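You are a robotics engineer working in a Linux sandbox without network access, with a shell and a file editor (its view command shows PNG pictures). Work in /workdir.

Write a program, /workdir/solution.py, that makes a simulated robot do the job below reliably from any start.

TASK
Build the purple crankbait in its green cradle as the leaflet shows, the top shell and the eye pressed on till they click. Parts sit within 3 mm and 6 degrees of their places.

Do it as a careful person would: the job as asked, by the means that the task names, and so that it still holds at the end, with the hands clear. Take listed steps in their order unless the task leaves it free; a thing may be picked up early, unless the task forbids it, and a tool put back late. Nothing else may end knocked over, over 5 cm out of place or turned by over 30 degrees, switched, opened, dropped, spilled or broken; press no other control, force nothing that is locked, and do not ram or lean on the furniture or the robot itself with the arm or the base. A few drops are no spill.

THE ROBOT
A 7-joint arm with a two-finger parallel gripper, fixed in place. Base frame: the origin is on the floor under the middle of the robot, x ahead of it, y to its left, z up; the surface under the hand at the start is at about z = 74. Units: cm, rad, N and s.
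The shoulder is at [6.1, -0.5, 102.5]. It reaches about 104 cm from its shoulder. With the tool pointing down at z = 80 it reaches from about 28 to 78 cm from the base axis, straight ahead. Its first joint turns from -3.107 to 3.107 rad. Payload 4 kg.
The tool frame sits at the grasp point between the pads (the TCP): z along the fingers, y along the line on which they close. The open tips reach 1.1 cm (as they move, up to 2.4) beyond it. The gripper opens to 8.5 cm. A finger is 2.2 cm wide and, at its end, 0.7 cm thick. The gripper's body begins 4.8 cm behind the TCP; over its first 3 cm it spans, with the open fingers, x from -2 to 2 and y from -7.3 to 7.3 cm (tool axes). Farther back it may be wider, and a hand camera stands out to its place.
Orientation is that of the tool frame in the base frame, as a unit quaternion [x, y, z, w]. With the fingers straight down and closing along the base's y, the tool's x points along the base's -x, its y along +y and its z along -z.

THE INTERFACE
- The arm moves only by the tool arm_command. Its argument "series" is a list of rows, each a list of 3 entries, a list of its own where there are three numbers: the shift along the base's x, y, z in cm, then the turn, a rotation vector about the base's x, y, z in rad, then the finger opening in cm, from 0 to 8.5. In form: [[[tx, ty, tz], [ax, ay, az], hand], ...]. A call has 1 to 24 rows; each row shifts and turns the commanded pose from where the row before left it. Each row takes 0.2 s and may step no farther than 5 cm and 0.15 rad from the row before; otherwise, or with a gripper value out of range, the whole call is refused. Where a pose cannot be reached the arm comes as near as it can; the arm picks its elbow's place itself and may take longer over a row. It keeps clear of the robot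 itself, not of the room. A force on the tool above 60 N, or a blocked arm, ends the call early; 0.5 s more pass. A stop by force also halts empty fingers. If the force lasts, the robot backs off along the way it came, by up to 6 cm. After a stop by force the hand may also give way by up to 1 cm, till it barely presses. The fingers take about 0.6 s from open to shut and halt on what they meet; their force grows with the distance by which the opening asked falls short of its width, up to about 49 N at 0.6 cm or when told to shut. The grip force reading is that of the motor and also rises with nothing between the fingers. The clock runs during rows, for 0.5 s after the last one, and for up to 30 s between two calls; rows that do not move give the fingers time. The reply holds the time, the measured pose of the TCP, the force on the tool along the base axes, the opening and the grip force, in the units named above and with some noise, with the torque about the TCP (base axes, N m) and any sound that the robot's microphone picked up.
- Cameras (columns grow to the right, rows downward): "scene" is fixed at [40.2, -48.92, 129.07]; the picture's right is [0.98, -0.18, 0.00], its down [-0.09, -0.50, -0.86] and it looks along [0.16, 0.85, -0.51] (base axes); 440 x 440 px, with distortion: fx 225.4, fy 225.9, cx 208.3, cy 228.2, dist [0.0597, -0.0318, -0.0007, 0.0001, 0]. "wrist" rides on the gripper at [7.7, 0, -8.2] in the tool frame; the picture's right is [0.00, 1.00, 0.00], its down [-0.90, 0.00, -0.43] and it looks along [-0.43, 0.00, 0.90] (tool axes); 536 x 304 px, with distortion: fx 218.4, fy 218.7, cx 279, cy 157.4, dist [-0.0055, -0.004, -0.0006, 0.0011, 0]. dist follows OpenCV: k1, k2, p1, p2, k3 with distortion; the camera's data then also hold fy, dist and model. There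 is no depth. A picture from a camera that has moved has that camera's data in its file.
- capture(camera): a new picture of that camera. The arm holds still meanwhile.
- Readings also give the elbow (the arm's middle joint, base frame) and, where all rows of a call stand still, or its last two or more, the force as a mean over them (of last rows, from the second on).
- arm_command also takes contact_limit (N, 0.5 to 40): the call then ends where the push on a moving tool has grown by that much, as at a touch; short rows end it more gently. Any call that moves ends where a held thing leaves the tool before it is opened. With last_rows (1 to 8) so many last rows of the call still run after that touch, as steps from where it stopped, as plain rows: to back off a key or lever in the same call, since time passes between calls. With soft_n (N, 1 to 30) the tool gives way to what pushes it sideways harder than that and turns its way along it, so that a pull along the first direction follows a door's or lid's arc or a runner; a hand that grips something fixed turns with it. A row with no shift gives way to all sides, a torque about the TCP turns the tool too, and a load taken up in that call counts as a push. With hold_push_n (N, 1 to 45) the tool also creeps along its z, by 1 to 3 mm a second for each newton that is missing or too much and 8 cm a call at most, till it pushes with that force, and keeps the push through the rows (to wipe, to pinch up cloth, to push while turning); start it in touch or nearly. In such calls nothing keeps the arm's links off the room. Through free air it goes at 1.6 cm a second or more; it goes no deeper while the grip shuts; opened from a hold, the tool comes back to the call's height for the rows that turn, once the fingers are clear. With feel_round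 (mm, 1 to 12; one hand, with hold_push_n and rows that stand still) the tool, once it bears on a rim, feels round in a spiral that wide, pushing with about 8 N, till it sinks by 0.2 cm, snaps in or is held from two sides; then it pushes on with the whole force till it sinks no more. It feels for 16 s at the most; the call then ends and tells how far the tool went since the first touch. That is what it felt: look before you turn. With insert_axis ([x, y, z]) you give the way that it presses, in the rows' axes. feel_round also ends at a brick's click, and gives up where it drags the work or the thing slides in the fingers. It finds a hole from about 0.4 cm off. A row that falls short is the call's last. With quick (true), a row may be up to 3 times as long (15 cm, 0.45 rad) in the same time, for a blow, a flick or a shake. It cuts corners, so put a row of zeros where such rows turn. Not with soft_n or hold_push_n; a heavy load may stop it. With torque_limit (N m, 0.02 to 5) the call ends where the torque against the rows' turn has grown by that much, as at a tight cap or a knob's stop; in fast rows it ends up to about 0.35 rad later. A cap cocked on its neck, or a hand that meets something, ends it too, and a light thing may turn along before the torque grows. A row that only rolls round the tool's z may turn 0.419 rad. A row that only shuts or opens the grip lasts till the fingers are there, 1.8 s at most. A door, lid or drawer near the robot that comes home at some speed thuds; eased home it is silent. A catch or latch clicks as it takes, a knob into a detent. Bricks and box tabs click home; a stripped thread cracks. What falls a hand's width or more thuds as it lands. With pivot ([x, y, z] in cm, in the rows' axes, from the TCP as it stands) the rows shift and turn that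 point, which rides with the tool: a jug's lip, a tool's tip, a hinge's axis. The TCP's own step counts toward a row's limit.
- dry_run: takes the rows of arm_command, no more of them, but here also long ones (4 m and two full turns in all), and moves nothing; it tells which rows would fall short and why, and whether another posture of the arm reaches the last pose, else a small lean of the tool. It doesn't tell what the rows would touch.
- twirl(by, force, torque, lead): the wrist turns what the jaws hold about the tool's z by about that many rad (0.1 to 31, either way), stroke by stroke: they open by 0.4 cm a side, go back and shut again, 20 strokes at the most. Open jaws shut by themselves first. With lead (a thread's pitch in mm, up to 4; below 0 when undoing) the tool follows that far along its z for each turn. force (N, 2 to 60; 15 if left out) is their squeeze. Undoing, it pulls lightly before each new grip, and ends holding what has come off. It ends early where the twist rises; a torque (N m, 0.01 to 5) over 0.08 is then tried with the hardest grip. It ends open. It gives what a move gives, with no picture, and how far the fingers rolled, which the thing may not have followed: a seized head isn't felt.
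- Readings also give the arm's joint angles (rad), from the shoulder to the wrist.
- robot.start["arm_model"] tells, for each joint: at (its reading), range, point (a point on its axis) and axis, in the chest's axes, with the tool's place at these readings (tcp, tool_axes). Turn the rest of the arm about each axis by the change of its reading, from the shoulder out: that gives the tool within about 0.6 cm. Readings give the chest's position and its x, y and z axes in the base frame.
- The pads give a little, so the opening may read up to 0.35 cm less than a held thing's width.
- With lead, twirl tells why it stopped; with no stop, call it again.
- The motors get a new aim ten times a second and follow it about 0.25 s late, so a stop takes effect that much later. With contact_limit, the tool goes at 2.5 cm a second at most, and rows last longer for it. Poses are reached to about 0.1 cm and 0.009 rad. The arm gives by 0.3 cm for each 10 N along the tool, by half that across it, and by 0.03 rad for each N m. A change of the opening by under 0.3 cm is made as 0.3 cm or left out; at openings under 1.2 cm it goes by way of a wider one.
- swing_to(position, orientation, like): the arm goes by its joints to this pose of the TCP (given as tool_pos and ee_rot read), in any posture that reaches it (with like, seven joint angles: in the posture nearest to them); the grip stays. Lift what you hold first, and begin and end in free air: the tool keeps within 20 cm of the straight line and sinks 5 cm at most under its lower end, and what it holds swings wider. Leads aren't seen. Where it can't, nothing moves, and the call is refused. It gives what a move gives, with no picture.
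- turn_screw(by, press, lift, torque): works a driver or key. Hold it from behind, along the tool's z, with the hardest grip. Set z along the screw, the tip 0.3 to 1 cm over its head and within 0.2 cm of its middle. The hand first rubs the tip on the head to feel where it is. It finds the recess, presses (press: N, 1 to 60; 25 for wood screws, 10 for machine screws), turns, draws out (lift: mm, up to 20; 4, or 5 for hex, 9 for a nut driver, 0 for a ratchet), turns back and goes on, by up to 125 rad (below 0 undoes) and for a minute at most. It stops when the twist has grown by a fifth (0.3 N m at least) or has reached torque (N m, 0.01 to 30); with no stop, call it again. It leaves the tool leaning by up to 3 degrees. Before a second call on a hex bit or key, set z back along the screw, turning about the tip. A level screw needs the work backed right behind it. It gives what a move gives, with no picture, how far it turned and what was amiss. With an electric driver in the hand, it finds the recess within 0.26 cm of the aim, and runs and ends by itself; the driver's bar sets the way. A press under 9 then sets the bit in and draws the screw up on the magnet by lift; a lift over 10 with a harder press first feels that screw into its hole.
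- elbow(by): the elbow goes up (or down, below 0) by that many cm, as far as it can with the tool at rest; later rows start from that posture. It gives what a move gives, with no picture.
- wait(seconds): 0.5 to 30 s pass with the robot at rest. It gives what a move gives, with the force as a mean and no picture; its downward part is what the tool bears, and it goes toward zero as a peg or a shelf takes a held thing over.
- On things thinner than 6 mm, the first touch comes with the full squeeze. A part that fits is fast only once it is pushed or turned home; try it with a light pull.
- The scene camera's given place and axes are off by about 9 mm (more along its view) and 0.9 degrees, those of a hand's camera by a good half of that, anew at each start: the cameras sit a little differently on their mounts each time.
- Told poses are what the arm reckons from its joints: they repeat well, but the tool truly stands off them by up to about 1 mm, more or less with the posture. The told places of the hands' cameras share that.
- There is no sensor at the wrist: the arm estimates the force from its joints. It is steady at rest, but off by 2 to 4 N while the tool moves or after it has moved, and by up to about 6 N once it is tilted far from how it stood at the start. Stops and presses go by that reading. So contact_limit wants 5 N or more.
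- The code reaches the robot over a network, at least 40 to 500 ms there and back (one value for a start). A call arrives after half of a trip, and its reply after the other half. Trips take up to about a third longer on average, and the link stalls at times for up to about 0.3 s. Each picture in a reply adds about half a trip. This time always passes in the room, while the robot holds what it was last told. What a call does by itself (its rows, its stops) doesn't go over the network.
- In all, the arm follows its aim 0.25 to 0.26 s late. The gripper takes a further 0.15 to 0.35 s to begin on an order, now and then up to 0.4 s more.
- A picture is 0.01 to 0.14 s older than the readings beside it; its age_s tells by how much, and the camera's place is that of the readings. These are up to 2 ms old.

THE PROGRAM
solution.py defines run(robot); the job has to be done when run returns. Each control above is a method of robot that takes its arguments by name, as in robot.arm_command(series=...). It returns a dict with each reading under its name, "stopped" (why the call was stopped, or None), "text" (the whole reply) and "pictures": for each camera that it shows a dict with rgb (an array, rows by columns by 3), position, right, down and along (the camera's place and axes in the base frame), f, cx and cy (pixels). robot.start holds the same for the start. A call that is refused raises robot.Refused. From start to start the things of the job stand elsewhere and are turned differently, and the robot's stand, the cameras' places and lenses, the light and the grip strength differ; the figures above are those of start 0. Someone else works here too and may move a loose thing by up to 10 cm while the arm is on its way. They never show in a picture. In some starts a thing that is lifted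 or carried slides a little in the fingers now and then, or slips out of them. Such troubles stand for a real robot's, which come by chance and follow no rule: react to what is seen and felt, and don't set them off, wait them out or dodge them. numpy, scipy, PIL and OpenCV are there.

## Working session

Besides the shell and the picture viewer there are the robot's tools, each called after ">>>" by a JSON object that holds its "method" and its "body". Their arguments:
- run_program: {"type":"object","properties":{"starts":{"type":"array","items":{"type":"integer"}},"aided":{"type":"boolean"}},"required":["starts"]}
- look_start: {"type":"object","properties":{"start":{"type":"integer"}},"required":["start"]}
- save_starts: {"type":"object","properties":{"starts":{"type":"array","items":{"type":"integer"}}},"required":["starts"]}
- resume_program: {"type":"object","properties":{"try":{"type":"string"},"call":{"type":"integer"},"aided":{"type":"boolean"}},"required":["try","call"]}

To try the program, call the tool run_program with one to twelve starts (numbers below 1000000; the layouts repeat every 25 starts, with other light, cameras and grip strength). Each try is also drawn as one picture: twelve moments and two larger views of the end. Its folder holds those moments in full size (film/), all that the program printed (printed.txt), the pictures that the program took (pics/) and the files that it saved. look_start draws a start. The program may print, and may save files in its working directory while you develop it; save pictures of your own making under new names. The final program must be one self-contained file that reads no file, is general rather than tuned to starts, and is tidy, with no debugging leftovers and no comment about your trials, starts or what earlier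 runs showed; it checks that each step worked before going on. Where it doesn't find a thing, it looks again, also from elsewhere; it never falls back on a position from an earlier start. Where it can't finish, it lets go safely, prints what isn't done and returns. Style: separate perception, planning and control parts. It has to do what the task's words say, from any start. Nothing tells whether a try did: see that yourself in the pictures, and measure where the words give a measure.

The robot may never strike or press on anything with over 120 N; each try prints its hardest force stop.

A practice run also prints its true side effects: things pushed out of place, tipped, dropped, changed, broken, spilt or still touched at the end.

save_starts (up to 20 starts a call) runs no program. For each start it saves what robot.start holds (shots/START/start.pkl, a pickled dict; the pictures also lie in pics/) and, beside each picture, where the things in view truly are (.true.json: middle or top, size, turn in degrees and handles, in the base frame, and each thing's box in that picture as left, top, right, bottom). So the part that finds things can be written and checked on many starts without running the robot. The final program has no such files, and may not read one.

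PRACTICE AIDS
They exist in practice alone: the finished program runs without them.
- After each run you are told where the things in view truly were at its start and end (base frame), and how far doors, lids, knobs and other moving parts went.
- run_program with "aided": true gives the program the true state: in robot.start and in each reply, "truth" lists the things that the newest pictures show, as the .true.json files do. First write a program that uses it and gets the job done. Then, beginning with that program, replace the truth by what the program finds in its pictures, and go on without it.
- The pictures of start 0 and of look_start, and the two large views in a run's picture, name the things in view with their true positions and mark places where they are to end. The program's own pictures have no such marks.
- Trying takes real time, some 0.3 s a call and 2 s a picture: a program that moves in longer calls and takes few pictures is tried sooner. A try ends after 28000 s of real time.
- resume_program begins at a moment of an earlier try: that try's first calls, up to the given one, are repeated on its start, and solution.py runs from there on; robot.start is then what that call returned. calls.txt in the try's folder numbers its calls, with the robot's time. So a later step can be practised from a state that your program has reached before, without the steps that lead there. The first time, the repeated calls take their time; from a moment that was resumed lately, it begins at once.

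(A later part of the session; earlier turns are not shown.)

```bash
cd /workdir; cat dev/x8.py dev/x10.py
```

```text
def tr(*names):
    for t in SPY.truth or []:
        if any(n in t['name'] for n in names): print('   T',t['name'],t['centre'],t['yaw'],t['tilt'],t['foot_top_z'])
SETTLED=[1,1,0.04,0.002,0.002,0.1]
class Job:
    def __init__(s,robot):
        s.robot=robot; s.arm=Arm(robot); s.eyes=Eyes(robot,s.arm); s.K=s.arm.kinematics; s.plan=Planner(s.K); s.at={}
    def look(s,tag,**kw):
        v=s.eyes.look(); note(tag=tag,mount=s.eyes.mount,white=s.eyes.white,**kw); return v
    def view_pose(s,t,back=2.0,up=3.5):
        return s.arm.within_reach(t.shifted(Z*up-back*direction(t.yaw)))
    def go(s,t,opening):
        s.arm.rise(s.arm.SAFE_Z); s.arm.swing(s.arm.within_reach(t.shifted(Z*(s.arm.SAFE_Z-t.p[2])))); s.arm.opening=opening; s.arm.move(t)
    def survey(s):
        K=s.K; p=s.robot.start['pictures']['scene']; g=CRADLE.guesses(View(p,white_point(p)),(35,0),80)[0][1]
        v=s.eyes.overview(K.azimuth(g.p),K.radius(g.p)); f=s.eyes.calibrate(CRADLE.candidates(v,g.p,25)[0].pose); s.at[CRADLE]=cr=f.pose
        print('CAL',MOUNT0.step_to(s.eyes.mount).round(4).tolist(),show(cr),f.share)
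        az=K.azimuth(cr.p)
        s.at[BOARD]=s.eyes.find(BOARD,K.place(az-.45,62,74),25)
        s.at[TOP_SHELL]=s.eyes.find(TOP_SHELL,K.place(az+.48,K.radius(cr.p)+10,74))
        s.at[OPEN_SHELL]=s.eyes.find(OPEN_SHELL,K.place(az+.52,K.radius(cr.p)+10,74))
    def refit(s,thing,v,spread=None):
        f=thing.fit([v],s.at[thing],0.6,spread); print('   fit',thing.name,s.at[thing].step_to(f.pose),round(f.share,2),f.count)
        if f.good(0.6,25): s.at[thing]=f.pose; note(fit=f.pose); return True
        print('LOST',thing.name); return False
    def carry(s,t):
        s.arm.move(s.arm.within_reach(s.arm.aim.shifted(Z*1.5)),0.5); z=TABLE+11; s.arm.rise(z)
        s.arm.travel(s.arm.within_reach(t.shifted(Z*(z-t.p[2])))); s.arm.move(t)
    def take_shell(s,thing,tip_z,seat,other):
        arm=s.arm; skip=0
        for k in range(8):
            grips=s.plan.shell_grips(s.at[thing],tip_z,seat,other); direct=len(grips)>skip
            if not direct: grips=s.plan.shell_grips(s.at[thing],tip_z-.15,None,other)
            G,w,op=grips[skip%len(grips)]; print('grip',thing.name,direct,show(G),op)
            s.go(s.view_pose(s.at[thing]*G,2,4),op)
            if not s.refit(thing,s.look('pick '+thing.name)):
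                s.at[thing]=s.eyes.find(thing,s.at[thing].p); continue
            t=s.at[thing]*G; arm.move(t.nudged(np.r_[0,0,-2.5,0,0,0]))
            if arm.touch(t,7,0.4) and arm.pose.distance(t)>0.2:
                print('EARLY',arm.pose.distance(t)); skip+=1; arm.move(arm.aim.nudged(np.r_[0,0,-2,0,0,0])); continue
            try: arm.grip(w,0.9)
            except Trouble as e:
                print('GRIP',e); arm.set_fingers(op); continue
            H=arm.pose.inverse()*s.at[thing]
            skew=wrap(2*G.yaw)/2; pivot=G(Z*tip_reach(w))*[1,0,0]; H=H*Pose(pivot,turn(Z*skew))*Pose(-pivot)
            s.look('gripped '+thing.name,H=H)
            if direct: return H
            az=s.K.azimuth(s.at[thing].p)
            spot=min((Pose.level(*s.K.place(az,52,TABLE+(1.4 if thing is OPEN_SHELL else 0)),az+a) for a in (0,np.pi)),key=lambda P:P.angle(s.at[thing]))
            s.carry((spot*H.inverse()).shifted(Z*4)); H=s.inhand(thing,H,1.0); t=spot*H.inverse(); arm.move(t.shifted(Z*2.5))
            print('   stage touch',arm.touch(t.shifted(-Z*.8),6,.3),arm.pose.p-t.p); arm.release(1.3); arm.move(arm.aim.nudged(np.r_[0,0,-3,0,0,0])); s.at[thing]=spot; skip=0
        raise Trouble('no shell')
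    def inhand(s,thing,H,reach=.6):
        v=s.look('hand '+thing.name,H=H); f=thing.fit([v],s.arm.pose*H,reach,[.5,.2,.3,.03,.1,.1]); H2=s.arm.pose.inverse()*f.pose
        print('   inhand',H.step_to(H2),round(f.share,2),f.count); s.v=v; note(H2=H2); return H2
    def dropped(s,name,e):
        print('DROPPED',name,s.arm.pose.p,s.arm.stopped); p=s.arm.pose.p; s.look('drop '+name); tr(name); s.arm.set_fingers(8.5); s.look('drop '+name); tr(name)
        for da in (0,-.4,.4):
            s.eyes.overview(s.K.azimuth(p)+da,s.K.radius(p)); note(tag='dropover '+name,mount=s.eyes.mount,white=s.eyes.white); tr(name)
    def open_shell(s):
        arm=s.arm; H=s.take_shell(OPEN_SHELL,-0.6,s.at[CRADLE]*SHELL_IN_CRADLE,s.at[TOP_SHELL])
        t=s.at[CRADLE]*SHELL_IN_CRADLE*H.inverse(); s.carry(s.view_pose(t)); H=s.inhand(OPEN_SHELL,H)
        s.v.hide((arm.pose*H)(SHELL_DOME*[1,1,-1]))
        if not s.refit(CRADLE,s.v): raise Trouble('cradle moved')
        arm.move((s.at[CRADLE]*SHELL_IN_CRADLE*H.inverse()).shifted(Z*1.2)); H=s.inhand(OPEN_SHELL,H); t=s.at[CRADLE]*SHELL_IN_CRADLE*H.inverse(); arm.settle(t.shifted(Z*1))
        print('   touch',arm.touch(t.shifted(-Z*.8)),arm.pose.p-t.p); arm.release(1.0); arm.move(arm.aim.shifted(Z*4))
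        s.at[OPEN_SHELL]=s.at[CRADLE]*SHELL_IN_CRADLE; s.refit(OPEN_SHELL,s.look('seated open shell'),STANDING)
    def fitting(s,kind,home,seat,base):
        arm=s.arm
        seats=[seat*Pose.level(0,0,0,a) for a in ((0,) if kind in(SWIVEL,LIP) else (0,np.pi))]
        for k in range(3):
            G,i=s.plan.fitting_grip(kind,s.at[BOARD]*home,[s.at[base]*x for x in seats]); seat=seats[i]
            s.go(s.view_pose(s.at[BOARD]*home*G,2,4),kind.width+1.3)
            if s.refit(BOARD,s.look('pick '+kind.name,home=home)): break
            s.at[BOARD]=s.eyes.find(BOARD,s.at[BOARD].p,20)
        t=s.at[BOARD]*home*G; print(kind.name,'twist',round(s.K.twist(t),2),round(s.K.twist(s.at[base]*seat*G),2),'pitch',round(180-G.tilt/DEG))
        arm.move(t.shifted(Z*3.2)); arm.settle(t); arm.grip(kind.width,0.4)
        H=arm.pose.inverse()*s.at[BOARD]*home; H.p[1]=0; H.R=G.R.T; s.look('gripped '+kind.name,H=H)
        V=s.view_pose(s.at[base]*seat*H.inverse(),1.0 if kind is not LIP else 0,3.5); s.carry(V)
        if not s.refit(base,s.look('hand '+kind.name,H=H,seat=seat),SETTLED): raise Trouble('base moved')
        t=s.at[base]*seat*H.inverse(); arm.move(t.shifted(Z*2.5))
        for dy in (0,.06,-.06):
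            t2=t.shifted(dy*t.R[:,1]); arm.settle(t2.shifted(Z*(kind.depth+.35)))
            if not dy: s.look('low '+kind.name,H=H,seat=seat)
            r=arm.touch(t2.shifted(-Z*.7)); print('   touch',r,t.step_to(arm.pose)[:3]*[1,1,-1])
            if kind not in (LIP,EYE) or arm.pose.p[2]-t.p[2]<.42: break
        arm.release(.4); arm.move(arm.aim.shifted(Z*2.5),1); arm.move(V); s.refit(base,s.look('seated '+kind.name,seat=seat),SETTLED)
    def press(s,x,y,z,name):
        arm=s.arm; sh=s.at[TOP_SHELL]
        t=min((sh*grip_pose(np.array([x,y,z]),0,a) for a in (0,np.pi)),key=lambda t:t.angle(arm.pose))
        arm.opening=0; arm.move(t.shifted(Z*2.5)); arm.set_fingers(0); arm.move(t.shifted(Z*1.0)); print('   press touch',arm.touch(t.shifted(-Z*.7)),arm.pose.p-t.p)
        print('CLICK',name,arm.press()); print('   after touch',arm.touch(t.shifted(-Z*.7)),arm.pose.p-t.p); arm.move(arm.aim.shifted(Z*2)); arm.opening=6; arm.move(s.view_pose(t))
    def top_shell(s):
        arm=s.arm; H=s.take_shell(TOP_SHELL,0.25,s.at[OPEN_SHELL],None)
        t=s.at[OPEN_SHELL]*H.inverse(); side=min((t.R[:,1],-t.R[:,1]),key=lambda d:s.K.radius(t.p+d)); s.carry(s.view_pose(t,3).shifted(6*side)); H=s.inhand(TOP_SHELL,H)
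        s.v.hide((arm.pose*H)(SHELL_DOME))
        if not s.refit(OPEN_SHELL,s.v,SETTLED): raise Trouble('cradle moved')
        t=s.at[OPEN_SHELL]*H.inverse(); arm.move(t.shifted(Z*3.2)); arm.move(t.shifted(Z*1.4)); H=s.inhand(TOP_SHELL,H); t=s.at[OPEN_SHELL]*H.inverse(); arm.settle(t.shifted(Z*1.2))
        print('   touch',arm.touch(t.shifted(-Z*.7)),arm.pose.p-t.p); s.look('touched top',H=H); arm.release(1.0); arm.move(arm.aim.shifted(Z*4))
        s.at[TOP_SHELL]=s.at[OPEN_SHELL]; s.refit(TOP_SHELL,s.look('laid top'),STANDING); tr('shell','lip','swivel')
        s.press(-0.6,0,1.4,'top'); s.at[TOP_SHELL]=s.at[OPEN_SHELL]; s.refit(TOP_SHELL,s.look('pressed top'),STANDING); tr('shell','lip','swivel')
    def build(s):
        s.survey()
        for k in range(3):
            try: s.open_shell(); break
            except Dropped as e: s.dropped('open',e); s.at[OPEN_SHELL]=s.eyes.find(OPEN_SHELL,s.at[CRADLE].p)
        for kind,home,seat in FITTINGS:
            try: s.fitting(kind,home,seat,OPEN_SHELL)
            except Dropped as e: s.dropped(kind.name,e)
            except Trouble as e: print('TROUBLE',e); s.arm.held_width=None; s.arm.move(s.arm.aim.shifted(Z*4)); s.dropped(kind.name,e)
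        for k in range(3):
            try: s.top_shell(); break
            except Dropped as e: s.dropped('top',e); s.at[TOP_SHELL]=s.eyes.find(TOP_SHELL,s.at[CRADLE].p)
        try:
            s.fitting(*EYE_FITTING,TOP_SHELL); tr('eye'); s.press(*EYE_HOLE,1.9,'eye'); s.look('pressed eye'); tr('eye')
        except Dropped as e: s.dropped('eye',e)
        s.arm.rise(TABLE+22); s.look('end')
MOUNT0=Pose((7.7, 0, -8.2), turn(-Y * 25.5 * DEG) @ turn(Z * np.pi / 2))
def run(robot): Job(robot).build()
def tr(*names):
    for t in SPY.truth or []:
        if any(n in t['name'] for n in names): print('   T',t['name'],t['centre'],t['yaw'],t['tilt'],t['foot_top_z'])
SETTLED=[1,1,0.04,0.002,0.002,0.1]
class Job:
    def __init__(s,robot):
        s.robot=robot; s.arm=Arm(robot); s.eyes=Eyes(robot,s.arm); s.K=s.arm.kinematics; s.plan=Planner(s.K); s.at={}
        s.rng=np.random.default_rng(int(robot.start['pictures']['scene']['rgb'].sum()))
    def look(s,tag,**kw):
        v=s.eyes.look(); s.tag(tag,**kw); return v
    def tag(s,tag,**kw): note(tag=tag,mount=s.eyes.mount,white=s.eyes.white,**{k.name:v for k,v in s.at.items()},**kw)
    def view_pose(s,t,back=2.0,up=3.5):
        return s.arm.within_reach(t.shifted(Z*up-back*direction(t.yaw)))
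    def go(s,t,opening):
        s.arm.rise(s.arm.SAFE_Z); s.arm.swing(s.arm.within_reach(t.shifted(Z*(s.arm.SAFE_Z-t.p[2])))); s.arm.opening=min(opening,8.5); s.arm.move(t)
    def survey(s):
        K=s.K; p=s.robot.start['pictures']['scene']; g=CRADLE.guesses(View(p,white_point(p)),(35,0),80)[0][1]
        v=s.eyes.overview(K.azimuth(g.p),K.radius(g.p)); f=s.eyes.calibrate(CRADLE.candidates(v,g.p,25)[0].pose); s.at[CRADLE]=cr=f.pose
        az=K.azimuth(cr.p)
        s.at[BOARD]=s.eyes.find(BOARD,K.place(az-.45,62,74),25)
        s.at[TOP_SHELL]=s.eyes.find(TOP_SHELL,K.place(az+.48,K.radius(cr.p)+10,74))
        s.at[OPEN_SHELL]=s.eyes.find(OPEN_SHELL,K.place(az+.52,K.radius(cr.p)+10,74))
    def refit(s,thing,v,spread=None):
        f=thing.fit([v],s.at[thing],0.6,spread); print('   fit',thing.name,s.at[thing].step_to(f.pose),round(f.share,2),f.count)
        if f.good(0.6,25): s.at[thing]=f.pose; note(fit=f.pose); return True
        print('LOST',thing.name); return False
    CZ=TABLE+9
    def lift(s): s.arm.move(s.arm.within_reach(s.arm.aim.shifted(Z*1.5)),0.5)
    def carry(s,t):
        z=s.CZ; s.arm.rise(z)
        s.arm.travel(s.arm.within_reach(t.shifted(Z*max(0,z-t.p[2]))),2.0); s.arm.move(t)
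    def bare(s,v,P):
        px=v.project(P(box(np.arange(-10.5,10.6,.5),np.arange(-5.5,5.6,.5),(0,))))[None]
        return np.mean(v.shows(px)*(likeness(sample(v.rgb,px),'table')>.5))
    def take_shell(s,thing,tips,seat,other):
        arm=s.arm; K=s.K; skip=0; ground=None
        for k in range(10):
            grips=s.plan.shell_grips(s.at[thing],tips[0],seat,other)[:3]; direct=len(grips)>skip
            if not direct:
                grips+=s.plan.shell_grips(s.at[thing],tips[1],None,other)
                if ground is None:
                    az=K.azimuth(s.at[thing].p); arm.rise(arm.SAFE_Z); arm.set_fingers(8.5); arm.swing(Pose(K.place(az,45,TABLE+25),hand_axes(az,15*DEG))); ground=s.look('ground')
            G,w,span=grips[skip%len(grips)]; print('grip',thing.name,direct,show(G),span)
            s.go(s.view_pose(s.at[thing]*G,2,4),span+.7); old=s.at[thing]
            if not s.refit(thing,s.look('pick '+thing.name)):
                s.at[thing]=s.eyes.find(thing,s.at[thing].p); continue
            t=s.at[thing]*G; arm.move(arm.within_reach(t.shifted(Z*2.2)))
            for margin in (.7,.2):
                if margin<.7: arm.move(arm.aim.shifted(Z*.4)); arm.set_fingers(span+margin)
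                arm.touch(t,6,0.3); high=(s.at[thing].inverse()*arm.pose)(box((-1.1,1.1),(0,),(tip_reach(arm.gap),)))[:,2].min()
                ok=high<tips[2]; print('   tips',round(high,2),arm.pose.p-t.p,bool(arm.stopped))
                if ok: break
            try:
                if not ok: raise Trouble('blocked')
                arm.grip(w)
            except Trouble as e:
                print('GRIP',e); skip+=1; arm.set_fingers(span+.5); arm.move(arm.within_reach(arm.aim.shifted(Z*3))); continue
            H=arm.pose.inverse()*s.at[thing]; s.lift(); v=s.look('gripped '+thing.name,H=H)
            skew=wrap(2*G.yaw)/2; pivot=G(Z*tip_reach(w))*[1,0,0]
            f=max((thing.fit([v],arm.pose*H*Pose(pivot,turn(Z*skew*a))*Pose(-pivot),.8,[.5,.3,.4,.1,.1,.15]) for a in (0,.5,1)),key=lambda f:f.share)
            H2=arm.pose.inverse()*f.pose; print('   held',arm.gap,H.step_to(H2),round(f.share,2)); H=H2
            if direct: return H
            z=TABLE+(1.4 if thing is OPEN_SHELL else 0)
            spots=[Pose.level(*K.place(az+da,r,TABLE),az+a) for da in np.arange(-.3,.31,.1) for r in range(42,66,4) for a in np.arange(12)*np.pi/6]
            tool=lambda P:P.shifted(Z*(z-TABLE))*H.inverse()
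            spot=min(spots,key=lambda P:s.plan.strain(tool(P))+.3*P.angle(s.at[thing])+.02*P.distance(s.at[thing])+100*(1-s.bare(ground,P)))
            print('   spot',show(spot),s.bare(ground,spot),K.radius(spot.p))
            s.carry(tool(spot).shifted(Z*4)); H=s.inhand(thing,H,1.0); t=tool(spot); arm.move(t.shifted(Z*2))
            print('   stage touch',arm.touch(t.shifted(-Z*.8),6,.3),arm.pose.p-t.p); arm.release(1.3); arm.move(arm.aim.shifted(Z*3)); s.at[thing]=t*H; skip=0
        raise Trouble('no shell')
    def inhand(s,thing,H,reach=.6):
        v=s.look('hand '+thing.name,H=H); f=thing.fit([v],s.arm.pose*H,reach,[.5,.2,.3,.03,.1,.1]); H2=s.arm.pose.inverse()*f.pose
        print('   inhand',H.step_to(H2),round(f.share,2),f.count); s.v=v; note(H2=H2); return H2
    def open_shell(s):
        arm=s.arm; H=s.take_shell(OPEN_SHELL,(-0.6,-1.0,-0.1),s.at[CRADLE]*SHELL_IN_CRADLE,s.at[TOP_SHELL])
        t=s.at[CRADLE]*SHELL_IN_CRADLE*H.inverse(); s.carry(s.view_pose(t)); H=s.inhand(OPEN_SHELL,H)
        s.v.hide((arm.pose*H)(SHELL_DOME*[1,1,-1]))
        if not s.refit(CRADLE,s.v): raise Trouble('cradle moved')
        arm.move((s.at[CRADLE]*SHELL_IN_CRADLE*H.inverse()).shifted(Z*1.2)); H=s.inhand(OPEN_SHELL,H); t=s.at[CRADLE]*SHELL_IN_CRADLE*H.inverse(); arm.settle(t.shifted(Z*1))
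        print('   touch',arm.touch(t.shifted(-Z*.8)),arm.pose.p-t.p); arm.release(1.0); arm.move(arm.aim.shifted(Z*4))
        s.at[OPEN_SHELL]=s.at[CRADLE]*SHELL_IN_CRADLE; s.refit(OPEN_SHELL,s.look('seated open shell'),STANDING)
    def toss(s,kind,home,seat):
        arm=s.arm; K=s.K; base=OPEN_SHELL
        G,i=s.plan.fitting_grip(kind,s.at[BOARD]*home,[s.at[base]*seat])
        s.go(s.view_pose(s.at[BOARD]*home*G,2,4),kind.width+1.3); s.refit(BOARD,s.look('pick '+kind.name,home=home))
        t=s.at[BOARD]*home*G; arm.move(t.shifted(Z*3.2)); arm.settle(t); arm.grip(kind.width); s.lift(); arm.rise(s.CZ)
        d=((s.at[base]*seat).p-arm.pose.p)*[1,1,0]; frac=np.clip(s.rng.uniform(-.15,1.2),0,1); v=s.rng.choice([1.0,2.0])
        n=min(20,int(np.linalg.norm(d)*frac/v)); arm.move(arm.within_reach(arm.aim.shifted(d*frac-unit(d)*v*n))); arm.held_width=None
        rows=[[(unit(d)*v).tolist(),[0,0,0],arm.opening if k<n-3 or frac==1 else kind.width+.5] for k in range(n)]+[[[0,0,0],[0,0,0],kind.width+.5]]*3
        arm._read(s.robot.arm_command(series=rows)); arm.aim=arm.pose; arm.opening=kind.width+.5; p=arm.pose.p
        print('TOSS',kind.name,round(frac,2),v*5,p)
        s.eyes.overview(K.azimuth(p),K.radius(p)); s.tag('over '+kind.name); name=kind.name.split()[0]; tr(name)
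        s.robot.wait(seconds=8); s.look('over '+kind.name); tr(name)
        homes=[(s.at[BOARD]*h).p for k,h,_ in FITTINGS]+s.seen
        c=[np.array(t['centre']) for t in SPY.truth if name in t['name'] and min(np.linalg.norm(h-t['centre']) for h in homes)>1.1]
        if not c: print('GONE',kind.name); return
        c=c[0]; s.seen.append(c); print('LIES',kind.name,c,'run',round(np.linalg.norm((c-p)[:2]),1))
        for tw in (-1,1):
            az=K.azimuth(c); s.go(arm.within_reach(Pose(np.r_[c[:2],TABLE+8.5]-3*direction(az+tw),hand_axes(az+tw))),8.5); s.look('near '+kind.name)
    def top_shell(s):
        arm=s.arm; H=s.take_shell(TOP_SHELL,(0.0,-0.4,0.5),s.at[OPEN_SHELL],None); print('TOP HELD'); arm.touch(arm.aim.shifted(-2*Z)); arm.release(1)
    def build(s):
        s.survey(); s.seen=[]
        for k in range(3):
            try: s.open_shell(); break
            except Dropped as e: print('DROPPED open'); s.at[OPEN_SHELL]=s.eyes.find(OPEN_SHELL,s.at[CRADLE].p)
        for kind,home,seat in FITTINGS+[EYE_FITTING]:
            try: s.toss(kind,home,seat)
            except Trouble as e: print('TROUBLE',e); s.arm.held_width=None; s.arm.set_fingers(3); s.arm.rise(TABLE+12)
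        for k in range(3):
            try: s.top_shell(); break
            except Dropped as e: print('DROPPED top'); s.at[TOP_SHELL]=s.eyes.find(TOP_SHELL,s.at[TOP_SHELL].p)
        s.arm.rise(TABLE+22)
def run(robot): Job(robot).build()
```

```bash
cd /workdir; cat dev/t6.py dev/dv.py dev/tags.py dev/lg.sh dev/state.py dev/ed.py dev/zoom.py; ls runs/014_start0 runs/011_start0
```

```text
exec(open('/workdir/dev/zoom.py').read())
import time
from multiprocessing import Pool
NAMES=dict(ballast='lead ballast',ball='rattle ball',swivel='brass swivel',lip='diving lip',eye='crankbait eye')
MID=dict(ballast=(0,0,0),ball=(0,0,0),swivel=(0.93,0,0),lip=(-0.7,0,0),eye=(0,0,-.05))
def height(c,P):
    z=np.full(len(P),TABLE)
    for k,o,h in (('fittings board',BOARD_PLATE,1.2),('cradle',CRADLE_PLATE,1.2),('cradle',np.array(CRADLE_BLOCK),2.4),('open shell',shell_outline(),0)):
        L=c[k].inverse()(P)[:,:2]; s=np.roll(o,-1,0)-o; d=L[:,None]-o
        z=np.where(((s[:,0]*d[...,1]-s[:,1]*d[...,0])>=0).all(1),np.maximum(z,c[k].p[2]+h),z)
    return z
def job(s):
    caps=load(f'014_start{s}'); out=[]
    for i,c in enumerate(caps):
        if c.get('tag','').startswith('near') and not caps[i-1].get('tag','').startswith('near'):
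            kind=c['tag'].split()[-1]
            if kind not in sys.argv[2].split(','): continue
            aim=c['tool'].p+3*direction(c['tool'].yaw); T=[t for t in c['truth'] if t['name']==NAMES[kind]]
            t=min(T,key=lambda t:np.linalg.norm((t['centre']-aim)[:2])); tc=np.array(t['centre']); L=LOOKS[kind]
            near=sys.argv[1]=='near'
            vs=[view(c),view(caps[i+1])] if near else [view(caps[i-1])]
            r,st=(2.5,.2) if near else (16,.3)
            P=box(np.arange(-r,r,st)+tc[0]+.13,np.arange(-r,r,st)+tc[1]-.07,(0,)); P[:,2]=height(c,P)
            for o in (T if near else [x for x in caps[i-1]['truth'] if x['name']==NAMES[kind]]):
                if np.linalg.norm(o['centre']-tc)>.8: P=P[np.linalg.norm((P-o['centre'])[:,:2],axis=1)>(1.2 if kind!='swivel' else 1.9)]
            t0=time.time(); F=search(L,vs,P); dt=time.time()-t0
            if not F: out.append((f'{s} {kind} NONE',[zoom(v,tc,2,130) for v in vs])); continue
            rank=next((k for k,f in enumerate(F) if np.linalg.norm(f[1](MID[kind])-tc)<1),-1); sc,p=F[0]
            other=next((f[0] for f in F if np.linalg.norm(f[1](MID[kind])-tc)>1.2),0)
            out.append((f"{s:2d} {kind} rank {rank} sc {sc:.2f} true {F[rank][0]:.2f} other {other:.2f} err {np.round(p(MID[kind])-tc,2)} yaw {p.yaw/DEG:.0f}/{t['yaw']:.0f} tilt {p.tilt/DEG:.0f}/{t['tilt']} {dt:.1f}s",
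                [zoom(v,tc if rank==0 or near else p.p,4.5 if kind=='lip' else 2.2,130,[p(e.cloud) for e in L.features],f'{s} {sc:.2f}') for v in vs]))
    return out
if __name__=='__main__':
    R=sum(Pool(2).map(job,(0,5,6,7,9,12,13,17)),[]); R.sort(key=lambda r:r[0].split()[1])
    for r in R: print(r[0])
    sheet(sum((r[1] for r in R),[]),12)
import glob,pickle,json,sys
for _f in sorted(glob.glob('/workdir/src/*.py')): exec(compile(open(_f).read(),_f,'exec'))
np.set_printoptions(suppress=True,precision=3,linewidth=170)
def show(p): return '%s yaw %.2f pitch %.2f roll %.2f'%(np.round(p.p,3),p.yaw/DEG,np.arcsin(p.R[2,0])/DEG,np.arcsin(p.R[2,1])/DEG)
def draw(view,items,sc=3,mask=True):
    im=view.rgb.clip(0,255).astype(np.uint8).copy()
    if mask: im[view.clear==0,2]=np.minimum(im[view.clear==0,2].astype(int)+50,255)
    im=cv2.resize(im,None,fx=sc,fy=sc,interpolation=cv2.INTER_CUBIC)
    for edges,pose in items:
        for e in edges:
            for u in view.project(pose(e.seen_from(pose.inverse()(view.camera.p))[0])):
                cv2.circle(im,tuple(np.round(((u.clip(-999,999)+.5)*sc-.5)*8).astype(int).tolist()),8,(255,0,0),-1,cv2.LINE_AA,3)
    return np.ascontiguousarray(im[...,::-1])
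def load(run):
    d=f'/workdir/runs/{run}'; caps=pickle.load(open(d+'/caps.pkl','rb'))
    for c in caps: c['pic']['rgb']=cv2.imdecode(c['pic']['rgb'],1); c['tool']=Pose(c['read']['tool_pos'],Rotation.from_quat(c['read']['ee_rot']).as_matrix())
    for c in caps:
        for k,v in list(c.items()):
            if isinstance(v,tuple) and len(v)==3 and isinstance(v[0],str) and v[0]=='pose': c[k]=Pose(v[1],v[2])
    return caps
def view(c): return View(c['pic'],c['white'],c['tool'],c['mount'],c['read']['finger_gap'])
MOUNT0=Pose((7.7, 0, -8.2), turn(-Y * 25.5 * DEG) @ turn(Z * np.pi / 2))
def mkview(c,e=np.zeros(6),w=np.ones(3)): return View(c['pic'],w,c['tool'],MOUNT0.nudged(np.array(e)),c['read']['finger_gap'])
import sys
exec(open('/workdir/dev/dv.py').read())
# usage: tags.py out cols scale x0 x1 y0 y1 run:tagregex[:slice] ...
import re
out,cols,sc=sys.argv[1],int(sys.argv[2]),float(sys.argv[3]); x0,x1,y0,y1=map(int,sys.argv[4:8]); ims=[]
for a in sys.argv[8:]:
    run,tag,*sl=a.split(':')
    for d in sorted(glob.glob('/workdir/runs/'+run)):
        caps=load(d.split('/')[-1]); idx=[k for k,c in enumerate(caps) if re.search(tag,c.get('tag','')+'#%d'%k)]
        if sl: idx=idx[slice(*[int(x) if x else None for x in sl])]
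        for k in idx:
            im=cv2.resize(caps[k]['pic']['rgb'][y0:y1,x0:x1,::-1],None,fx=sc,fy=sc,interpolation=cv2.INTER_CUBIC if sc>1 else cv2.INTER_AREA).copy()
            cv2.putText(im,'%s#%d %s'%(d.split('start')[-1],k,caps[k].get('tag','')[:14]),(2,12),0,0.4,(0,255,255),1); ims.append(im)
h=max(i.shape[0] for i in ims); w=max(i.shape[1] for i in ims)
W=np.zeros((h*((len(ims)+cols-1)//cols),w*cols,3),np.uint8)
for k,i in enumerate(ims): W[k//cols*h:k//cols*h+i.shape[0],k%cols*w:k%cols*w+i.shape[1]]=i
cv2.imwrite(out,W)
#!/bin/bash
# lg.sh run pattern after [before]
grep -m${5:-1} -A$3 -B${4:-0} -E "$2" /workdir/runs/$1/log.txt | sed -e "s/'contact_limit'/CL/; s/stopped in row \([0-9]*\): the force on the tool changed.*/TOUCH/; s/mean force.*//; s/ q3 .* q7 [-0-9.]*//; s/arm_c t[0-9.]* //; s/'//g" | cut -c1-190
# usage: state.py run call  -> python source with the last known state before that call
import sys
exec(open('/workdir/dev/dv.py').read())
caps=[c for c in load(sys.argv[1]) if c['n']<=int(sys.argv[2])]
P=lambda p:'Pose(%s,%s)'%(p.p.tolist(),p.R.tolist())
def last(k,tag=''): 
    return next((c[k] for c in reversed(caps) if k in c and tag in c.get('tag','')),None)
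print('S_MOUNT=',P(last('mount'))); print('S_WHITE=np.array(%s)'%last('white').tolist())
print('S_FIT=',P(last('fit')))
if last('H2') is not None: print('S_H=',P(last('H2')))
def sub(path, old, new):
    s=open('/workdir/'+path).read(); assert s.count(old)==1,(path,old,s.count(old)); open('/workdir/'+path,'w').write(s.replace(old,new))
exec(open('/workdir/dev/dv.py').read())
def zoom(v,p,half,size=200,pts=None,label=''):
    u=v.project(np.array(p)); h=half*v.focal[0]/np.linalg.norm(v.camera.p-p); s=size/2/h
    M=np.array([[s,0,size/2-s*u[0]],[0,s,size/2-s*u[1]]]); im=cv2.warpAffine(v.rgb.clip(0,255).astype(np.uint8)[...,::-1].copy(),M,(size,size),flags=cv2.INTER_CUBIC)
    for cloud in pts or []:
        q=v.project(cloud)@M[:,:2].T+M[:,2]; cv2.polylines(im,[cv2.convexHull(np.round(q*8).astype(np.int32))],True,(255,255,0),1,cv2.LINE_AA,3)
    cv2.putText(im,label,(2,11),0,0.38,(0,255,255),1); return im
def sheet(ims,cols,out='/tmp/v/a.png'):
    h,w=ims[0].shape[:2]; W=np.zeros((h*((len(ims)+cols-1)//cols),w*cols,3),np.uint8)
    for k,i in enumerate(ims): W[k//cols*h:k//cols*h+h,k%cols*w:k%cols*w+w]=i
    cv2.imwrite(out,W)
runs/011_start0:
calls.txt
caps.pkl
film
film.png
log.txt
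pics
printed.txt
solution.py

runs/014_start0:
calls.txt
caps.pkl
film
film.png
log.txt
pics
printed.txt
solution.py
```

View /workdir/start0/pics/000_scene.png

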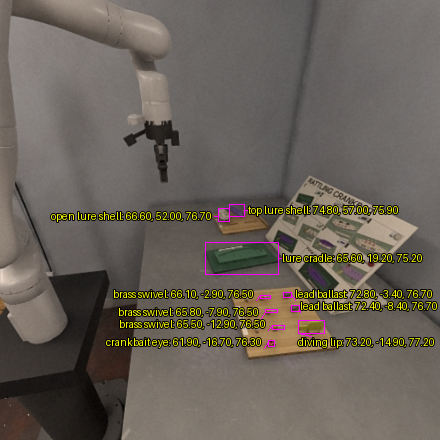

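```bash
cd /workdir; cat dev/slides.py; python dev/slides.py 2>&1 | tail -40; grep -H -E "DROPPED|TROUBLE|LOST|CRASH" runs/011_*/log.txt | cut -c1-170
```

```text
exec(open('/workdir/dev/dv.py').read())
NM={'ballast':'lead ballast','rattle ball':'rattle ball','swivel':'brass swivel','diving lip':'diving lip','eye':'crankbait eye','open shell':'open lure shell','top shell':'top lure shell'}
for d in sorted(glob.glob('/workdir/runs/'+sys.argv[1]),key=lambda d:int(d.split('start')[-1])):
    caps=load(d.split('/')[-1]); print(d.split('/')[-1]); base=None; first={}
    for k,c in enumerate(caps):
        for t in c['truth'] or []:
            if 'board' in t['name'] or 'cradle' in t['name'] or 'shell' in t['name'] and k<14 or 'top' in t['name'] and k<60:
                f=first.setdefault(t['name'],t)
                if np.linalg.norm(np.subtract(f['centre'],t['centre']))>.5: print('   moved',k,c.get('tag'),t['name'],f['centre'],t['centre'],f['yaw'],t['yaw']); first[t['name']]=t
        w,_,n=c.get('tag','').partition(' ')
        if w in('gripped','hand','low') and n in NM:
            T=[t for t in c['truth'] if t['name']==NM[n]]
            if not T: continue
            t=min(T,key=lambda t:np.linalg.norm(c['tool'].p-t['centre'])); q=np.r_[c['tool'].inverse()(t['centre']),t['tilt']]
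            if w=='gripped': base=q
            elif base is not None and (abs(q-base)[:3].max()>.14 or abs(q-base)[3]>2.5 and 'shell' not in n): print('   slide',k,c['tag'],q-base,'tilt',base[3],q[3],c['read']['finger_gap']); base=q
Traceback (most recent call last):
  File "/workdir/dev/slides.py", line 3, in <module>
    for d in sorted(glob.glob('/workdir/runs/'+sys.argv[1]),key=lambda d:int(d.split('start')[-1])):
                                               ~~~~~~~~^^^
IndexError: list index out of range
runs/011_start0/log.txt:>> CRASH Traceback (most recent call last):
runs/011_start3/log.txt:>> DROPPED swivel [ 44.11 -53.95  85.07] stopped in row 11: the held thing left the tool; the commanded pose is now the measured one
runs/011_start4/log.txt:>> LOST open shell
runs/011_start4/log.txt:>> LOST open shell
runs/011_start4/log.txt:>> LOST open shell
runs/011_start4/log.txt:>> DROPPED swivel [63.42 10.64 84.96] stopped in row 7: the held thing left the tool; the commanded pose is now the measured one
runs/011_start5/log.txt:>> LOST top shell
runs/011_start6/log.txt:>> DROPPED ballast [59.1  45.27 85.  ] stopped in row 2: the held thing left the tool; the commanded pose is now the measured one
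runs/011_start6/log.txt:>> DROPPED top [19.05 79.26 79.92] stopped in row 3: the held thing left the tool; the commanded pose is now the measured one
runs/011_start7/log.txt:>> DROPPED top [74.53 49.08 80.02] stopped in row 4: the held thing left the tool; the commanded pose is now the measured one
runs/011_start9/log.txt:>> CRASH Traceback (most recent call last):
```

```bash
cd /workdir; python dev/slides.py '011_*' 2>&1 | cut -c1-170 | tail -70
```

```text
011_start0
   slide 33 hand rattle ball [ 0.025  0.088 -0.151  0.   ] tilt 1.0 1.0 1.19
011_start1
   slide 50 hand swivel [-0.073  0.155  0.061  0.   ] tilt 5.0 5.0 0.87
011_start2
   slide 25 hand ballast [-0.032 -0.001  0.229  0.   ] tilt 2.0 2.0 1.09
   slide 26 low ballast [ 0.082  0.049 -0.198  0.   ] tilt 2.0 2.0 1.09
011_start3
   slide 25 hand ballast [-0.187 -0.012  0.14   0.   ] tilt 2.0 2.0 1.09
   slide 46 low swivel [ 0.032 -0.142 -0.002  0.   ] tilt 0.0 0.0 0.9
   slide 50 hand swivel [-0.156  0.099  0.058  0.   ] tilt 0.0 0.0 0.9
011_start4
   slide 78 low diving lip [ 0.214 -0.006  0.071  1.   ] tilt 0.0 1.0 0.29
   slide 82 hand top shell [-0.171 -0.09   0.166  0.   ] tilt 0.0 0.0 5.07
   slide 86 hand top shell [-0.114  0.154  0.008  1.   ] tilt 0.0 1.0 5.11
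011_start5
011_start6
011_start7
   slide 40 hand rattle ball [-0.03  -0.002  0.14   0.   ] tilt 4.0 4.0 1.22
   moved 68 pick top shell shell board [70.4, 44.7, 75.3] [71.0, 45.0, 75.3] -58.0 -61.0
   moved 69 pick top shell shell board [71.0, 45.0, 75.3] [71.3, 45.5, 75.3] -61.0 -62.0
011_start8
011_start9
   moved 68 pick top shell shell board [56.1, 25.9, 75.3] [56.9, 25.9, 75.3] -91.0 -90.0
011_start10
   slide 25 hand ballast [ 0.017 -0.057 -0.03   5.   ] tilt 1.0 6.0 1.08
011_start11
   slide 45 hand swivel [ 0.026  0.038 -0.156  1.   ] tilt 0.0 1.0 0.88
```

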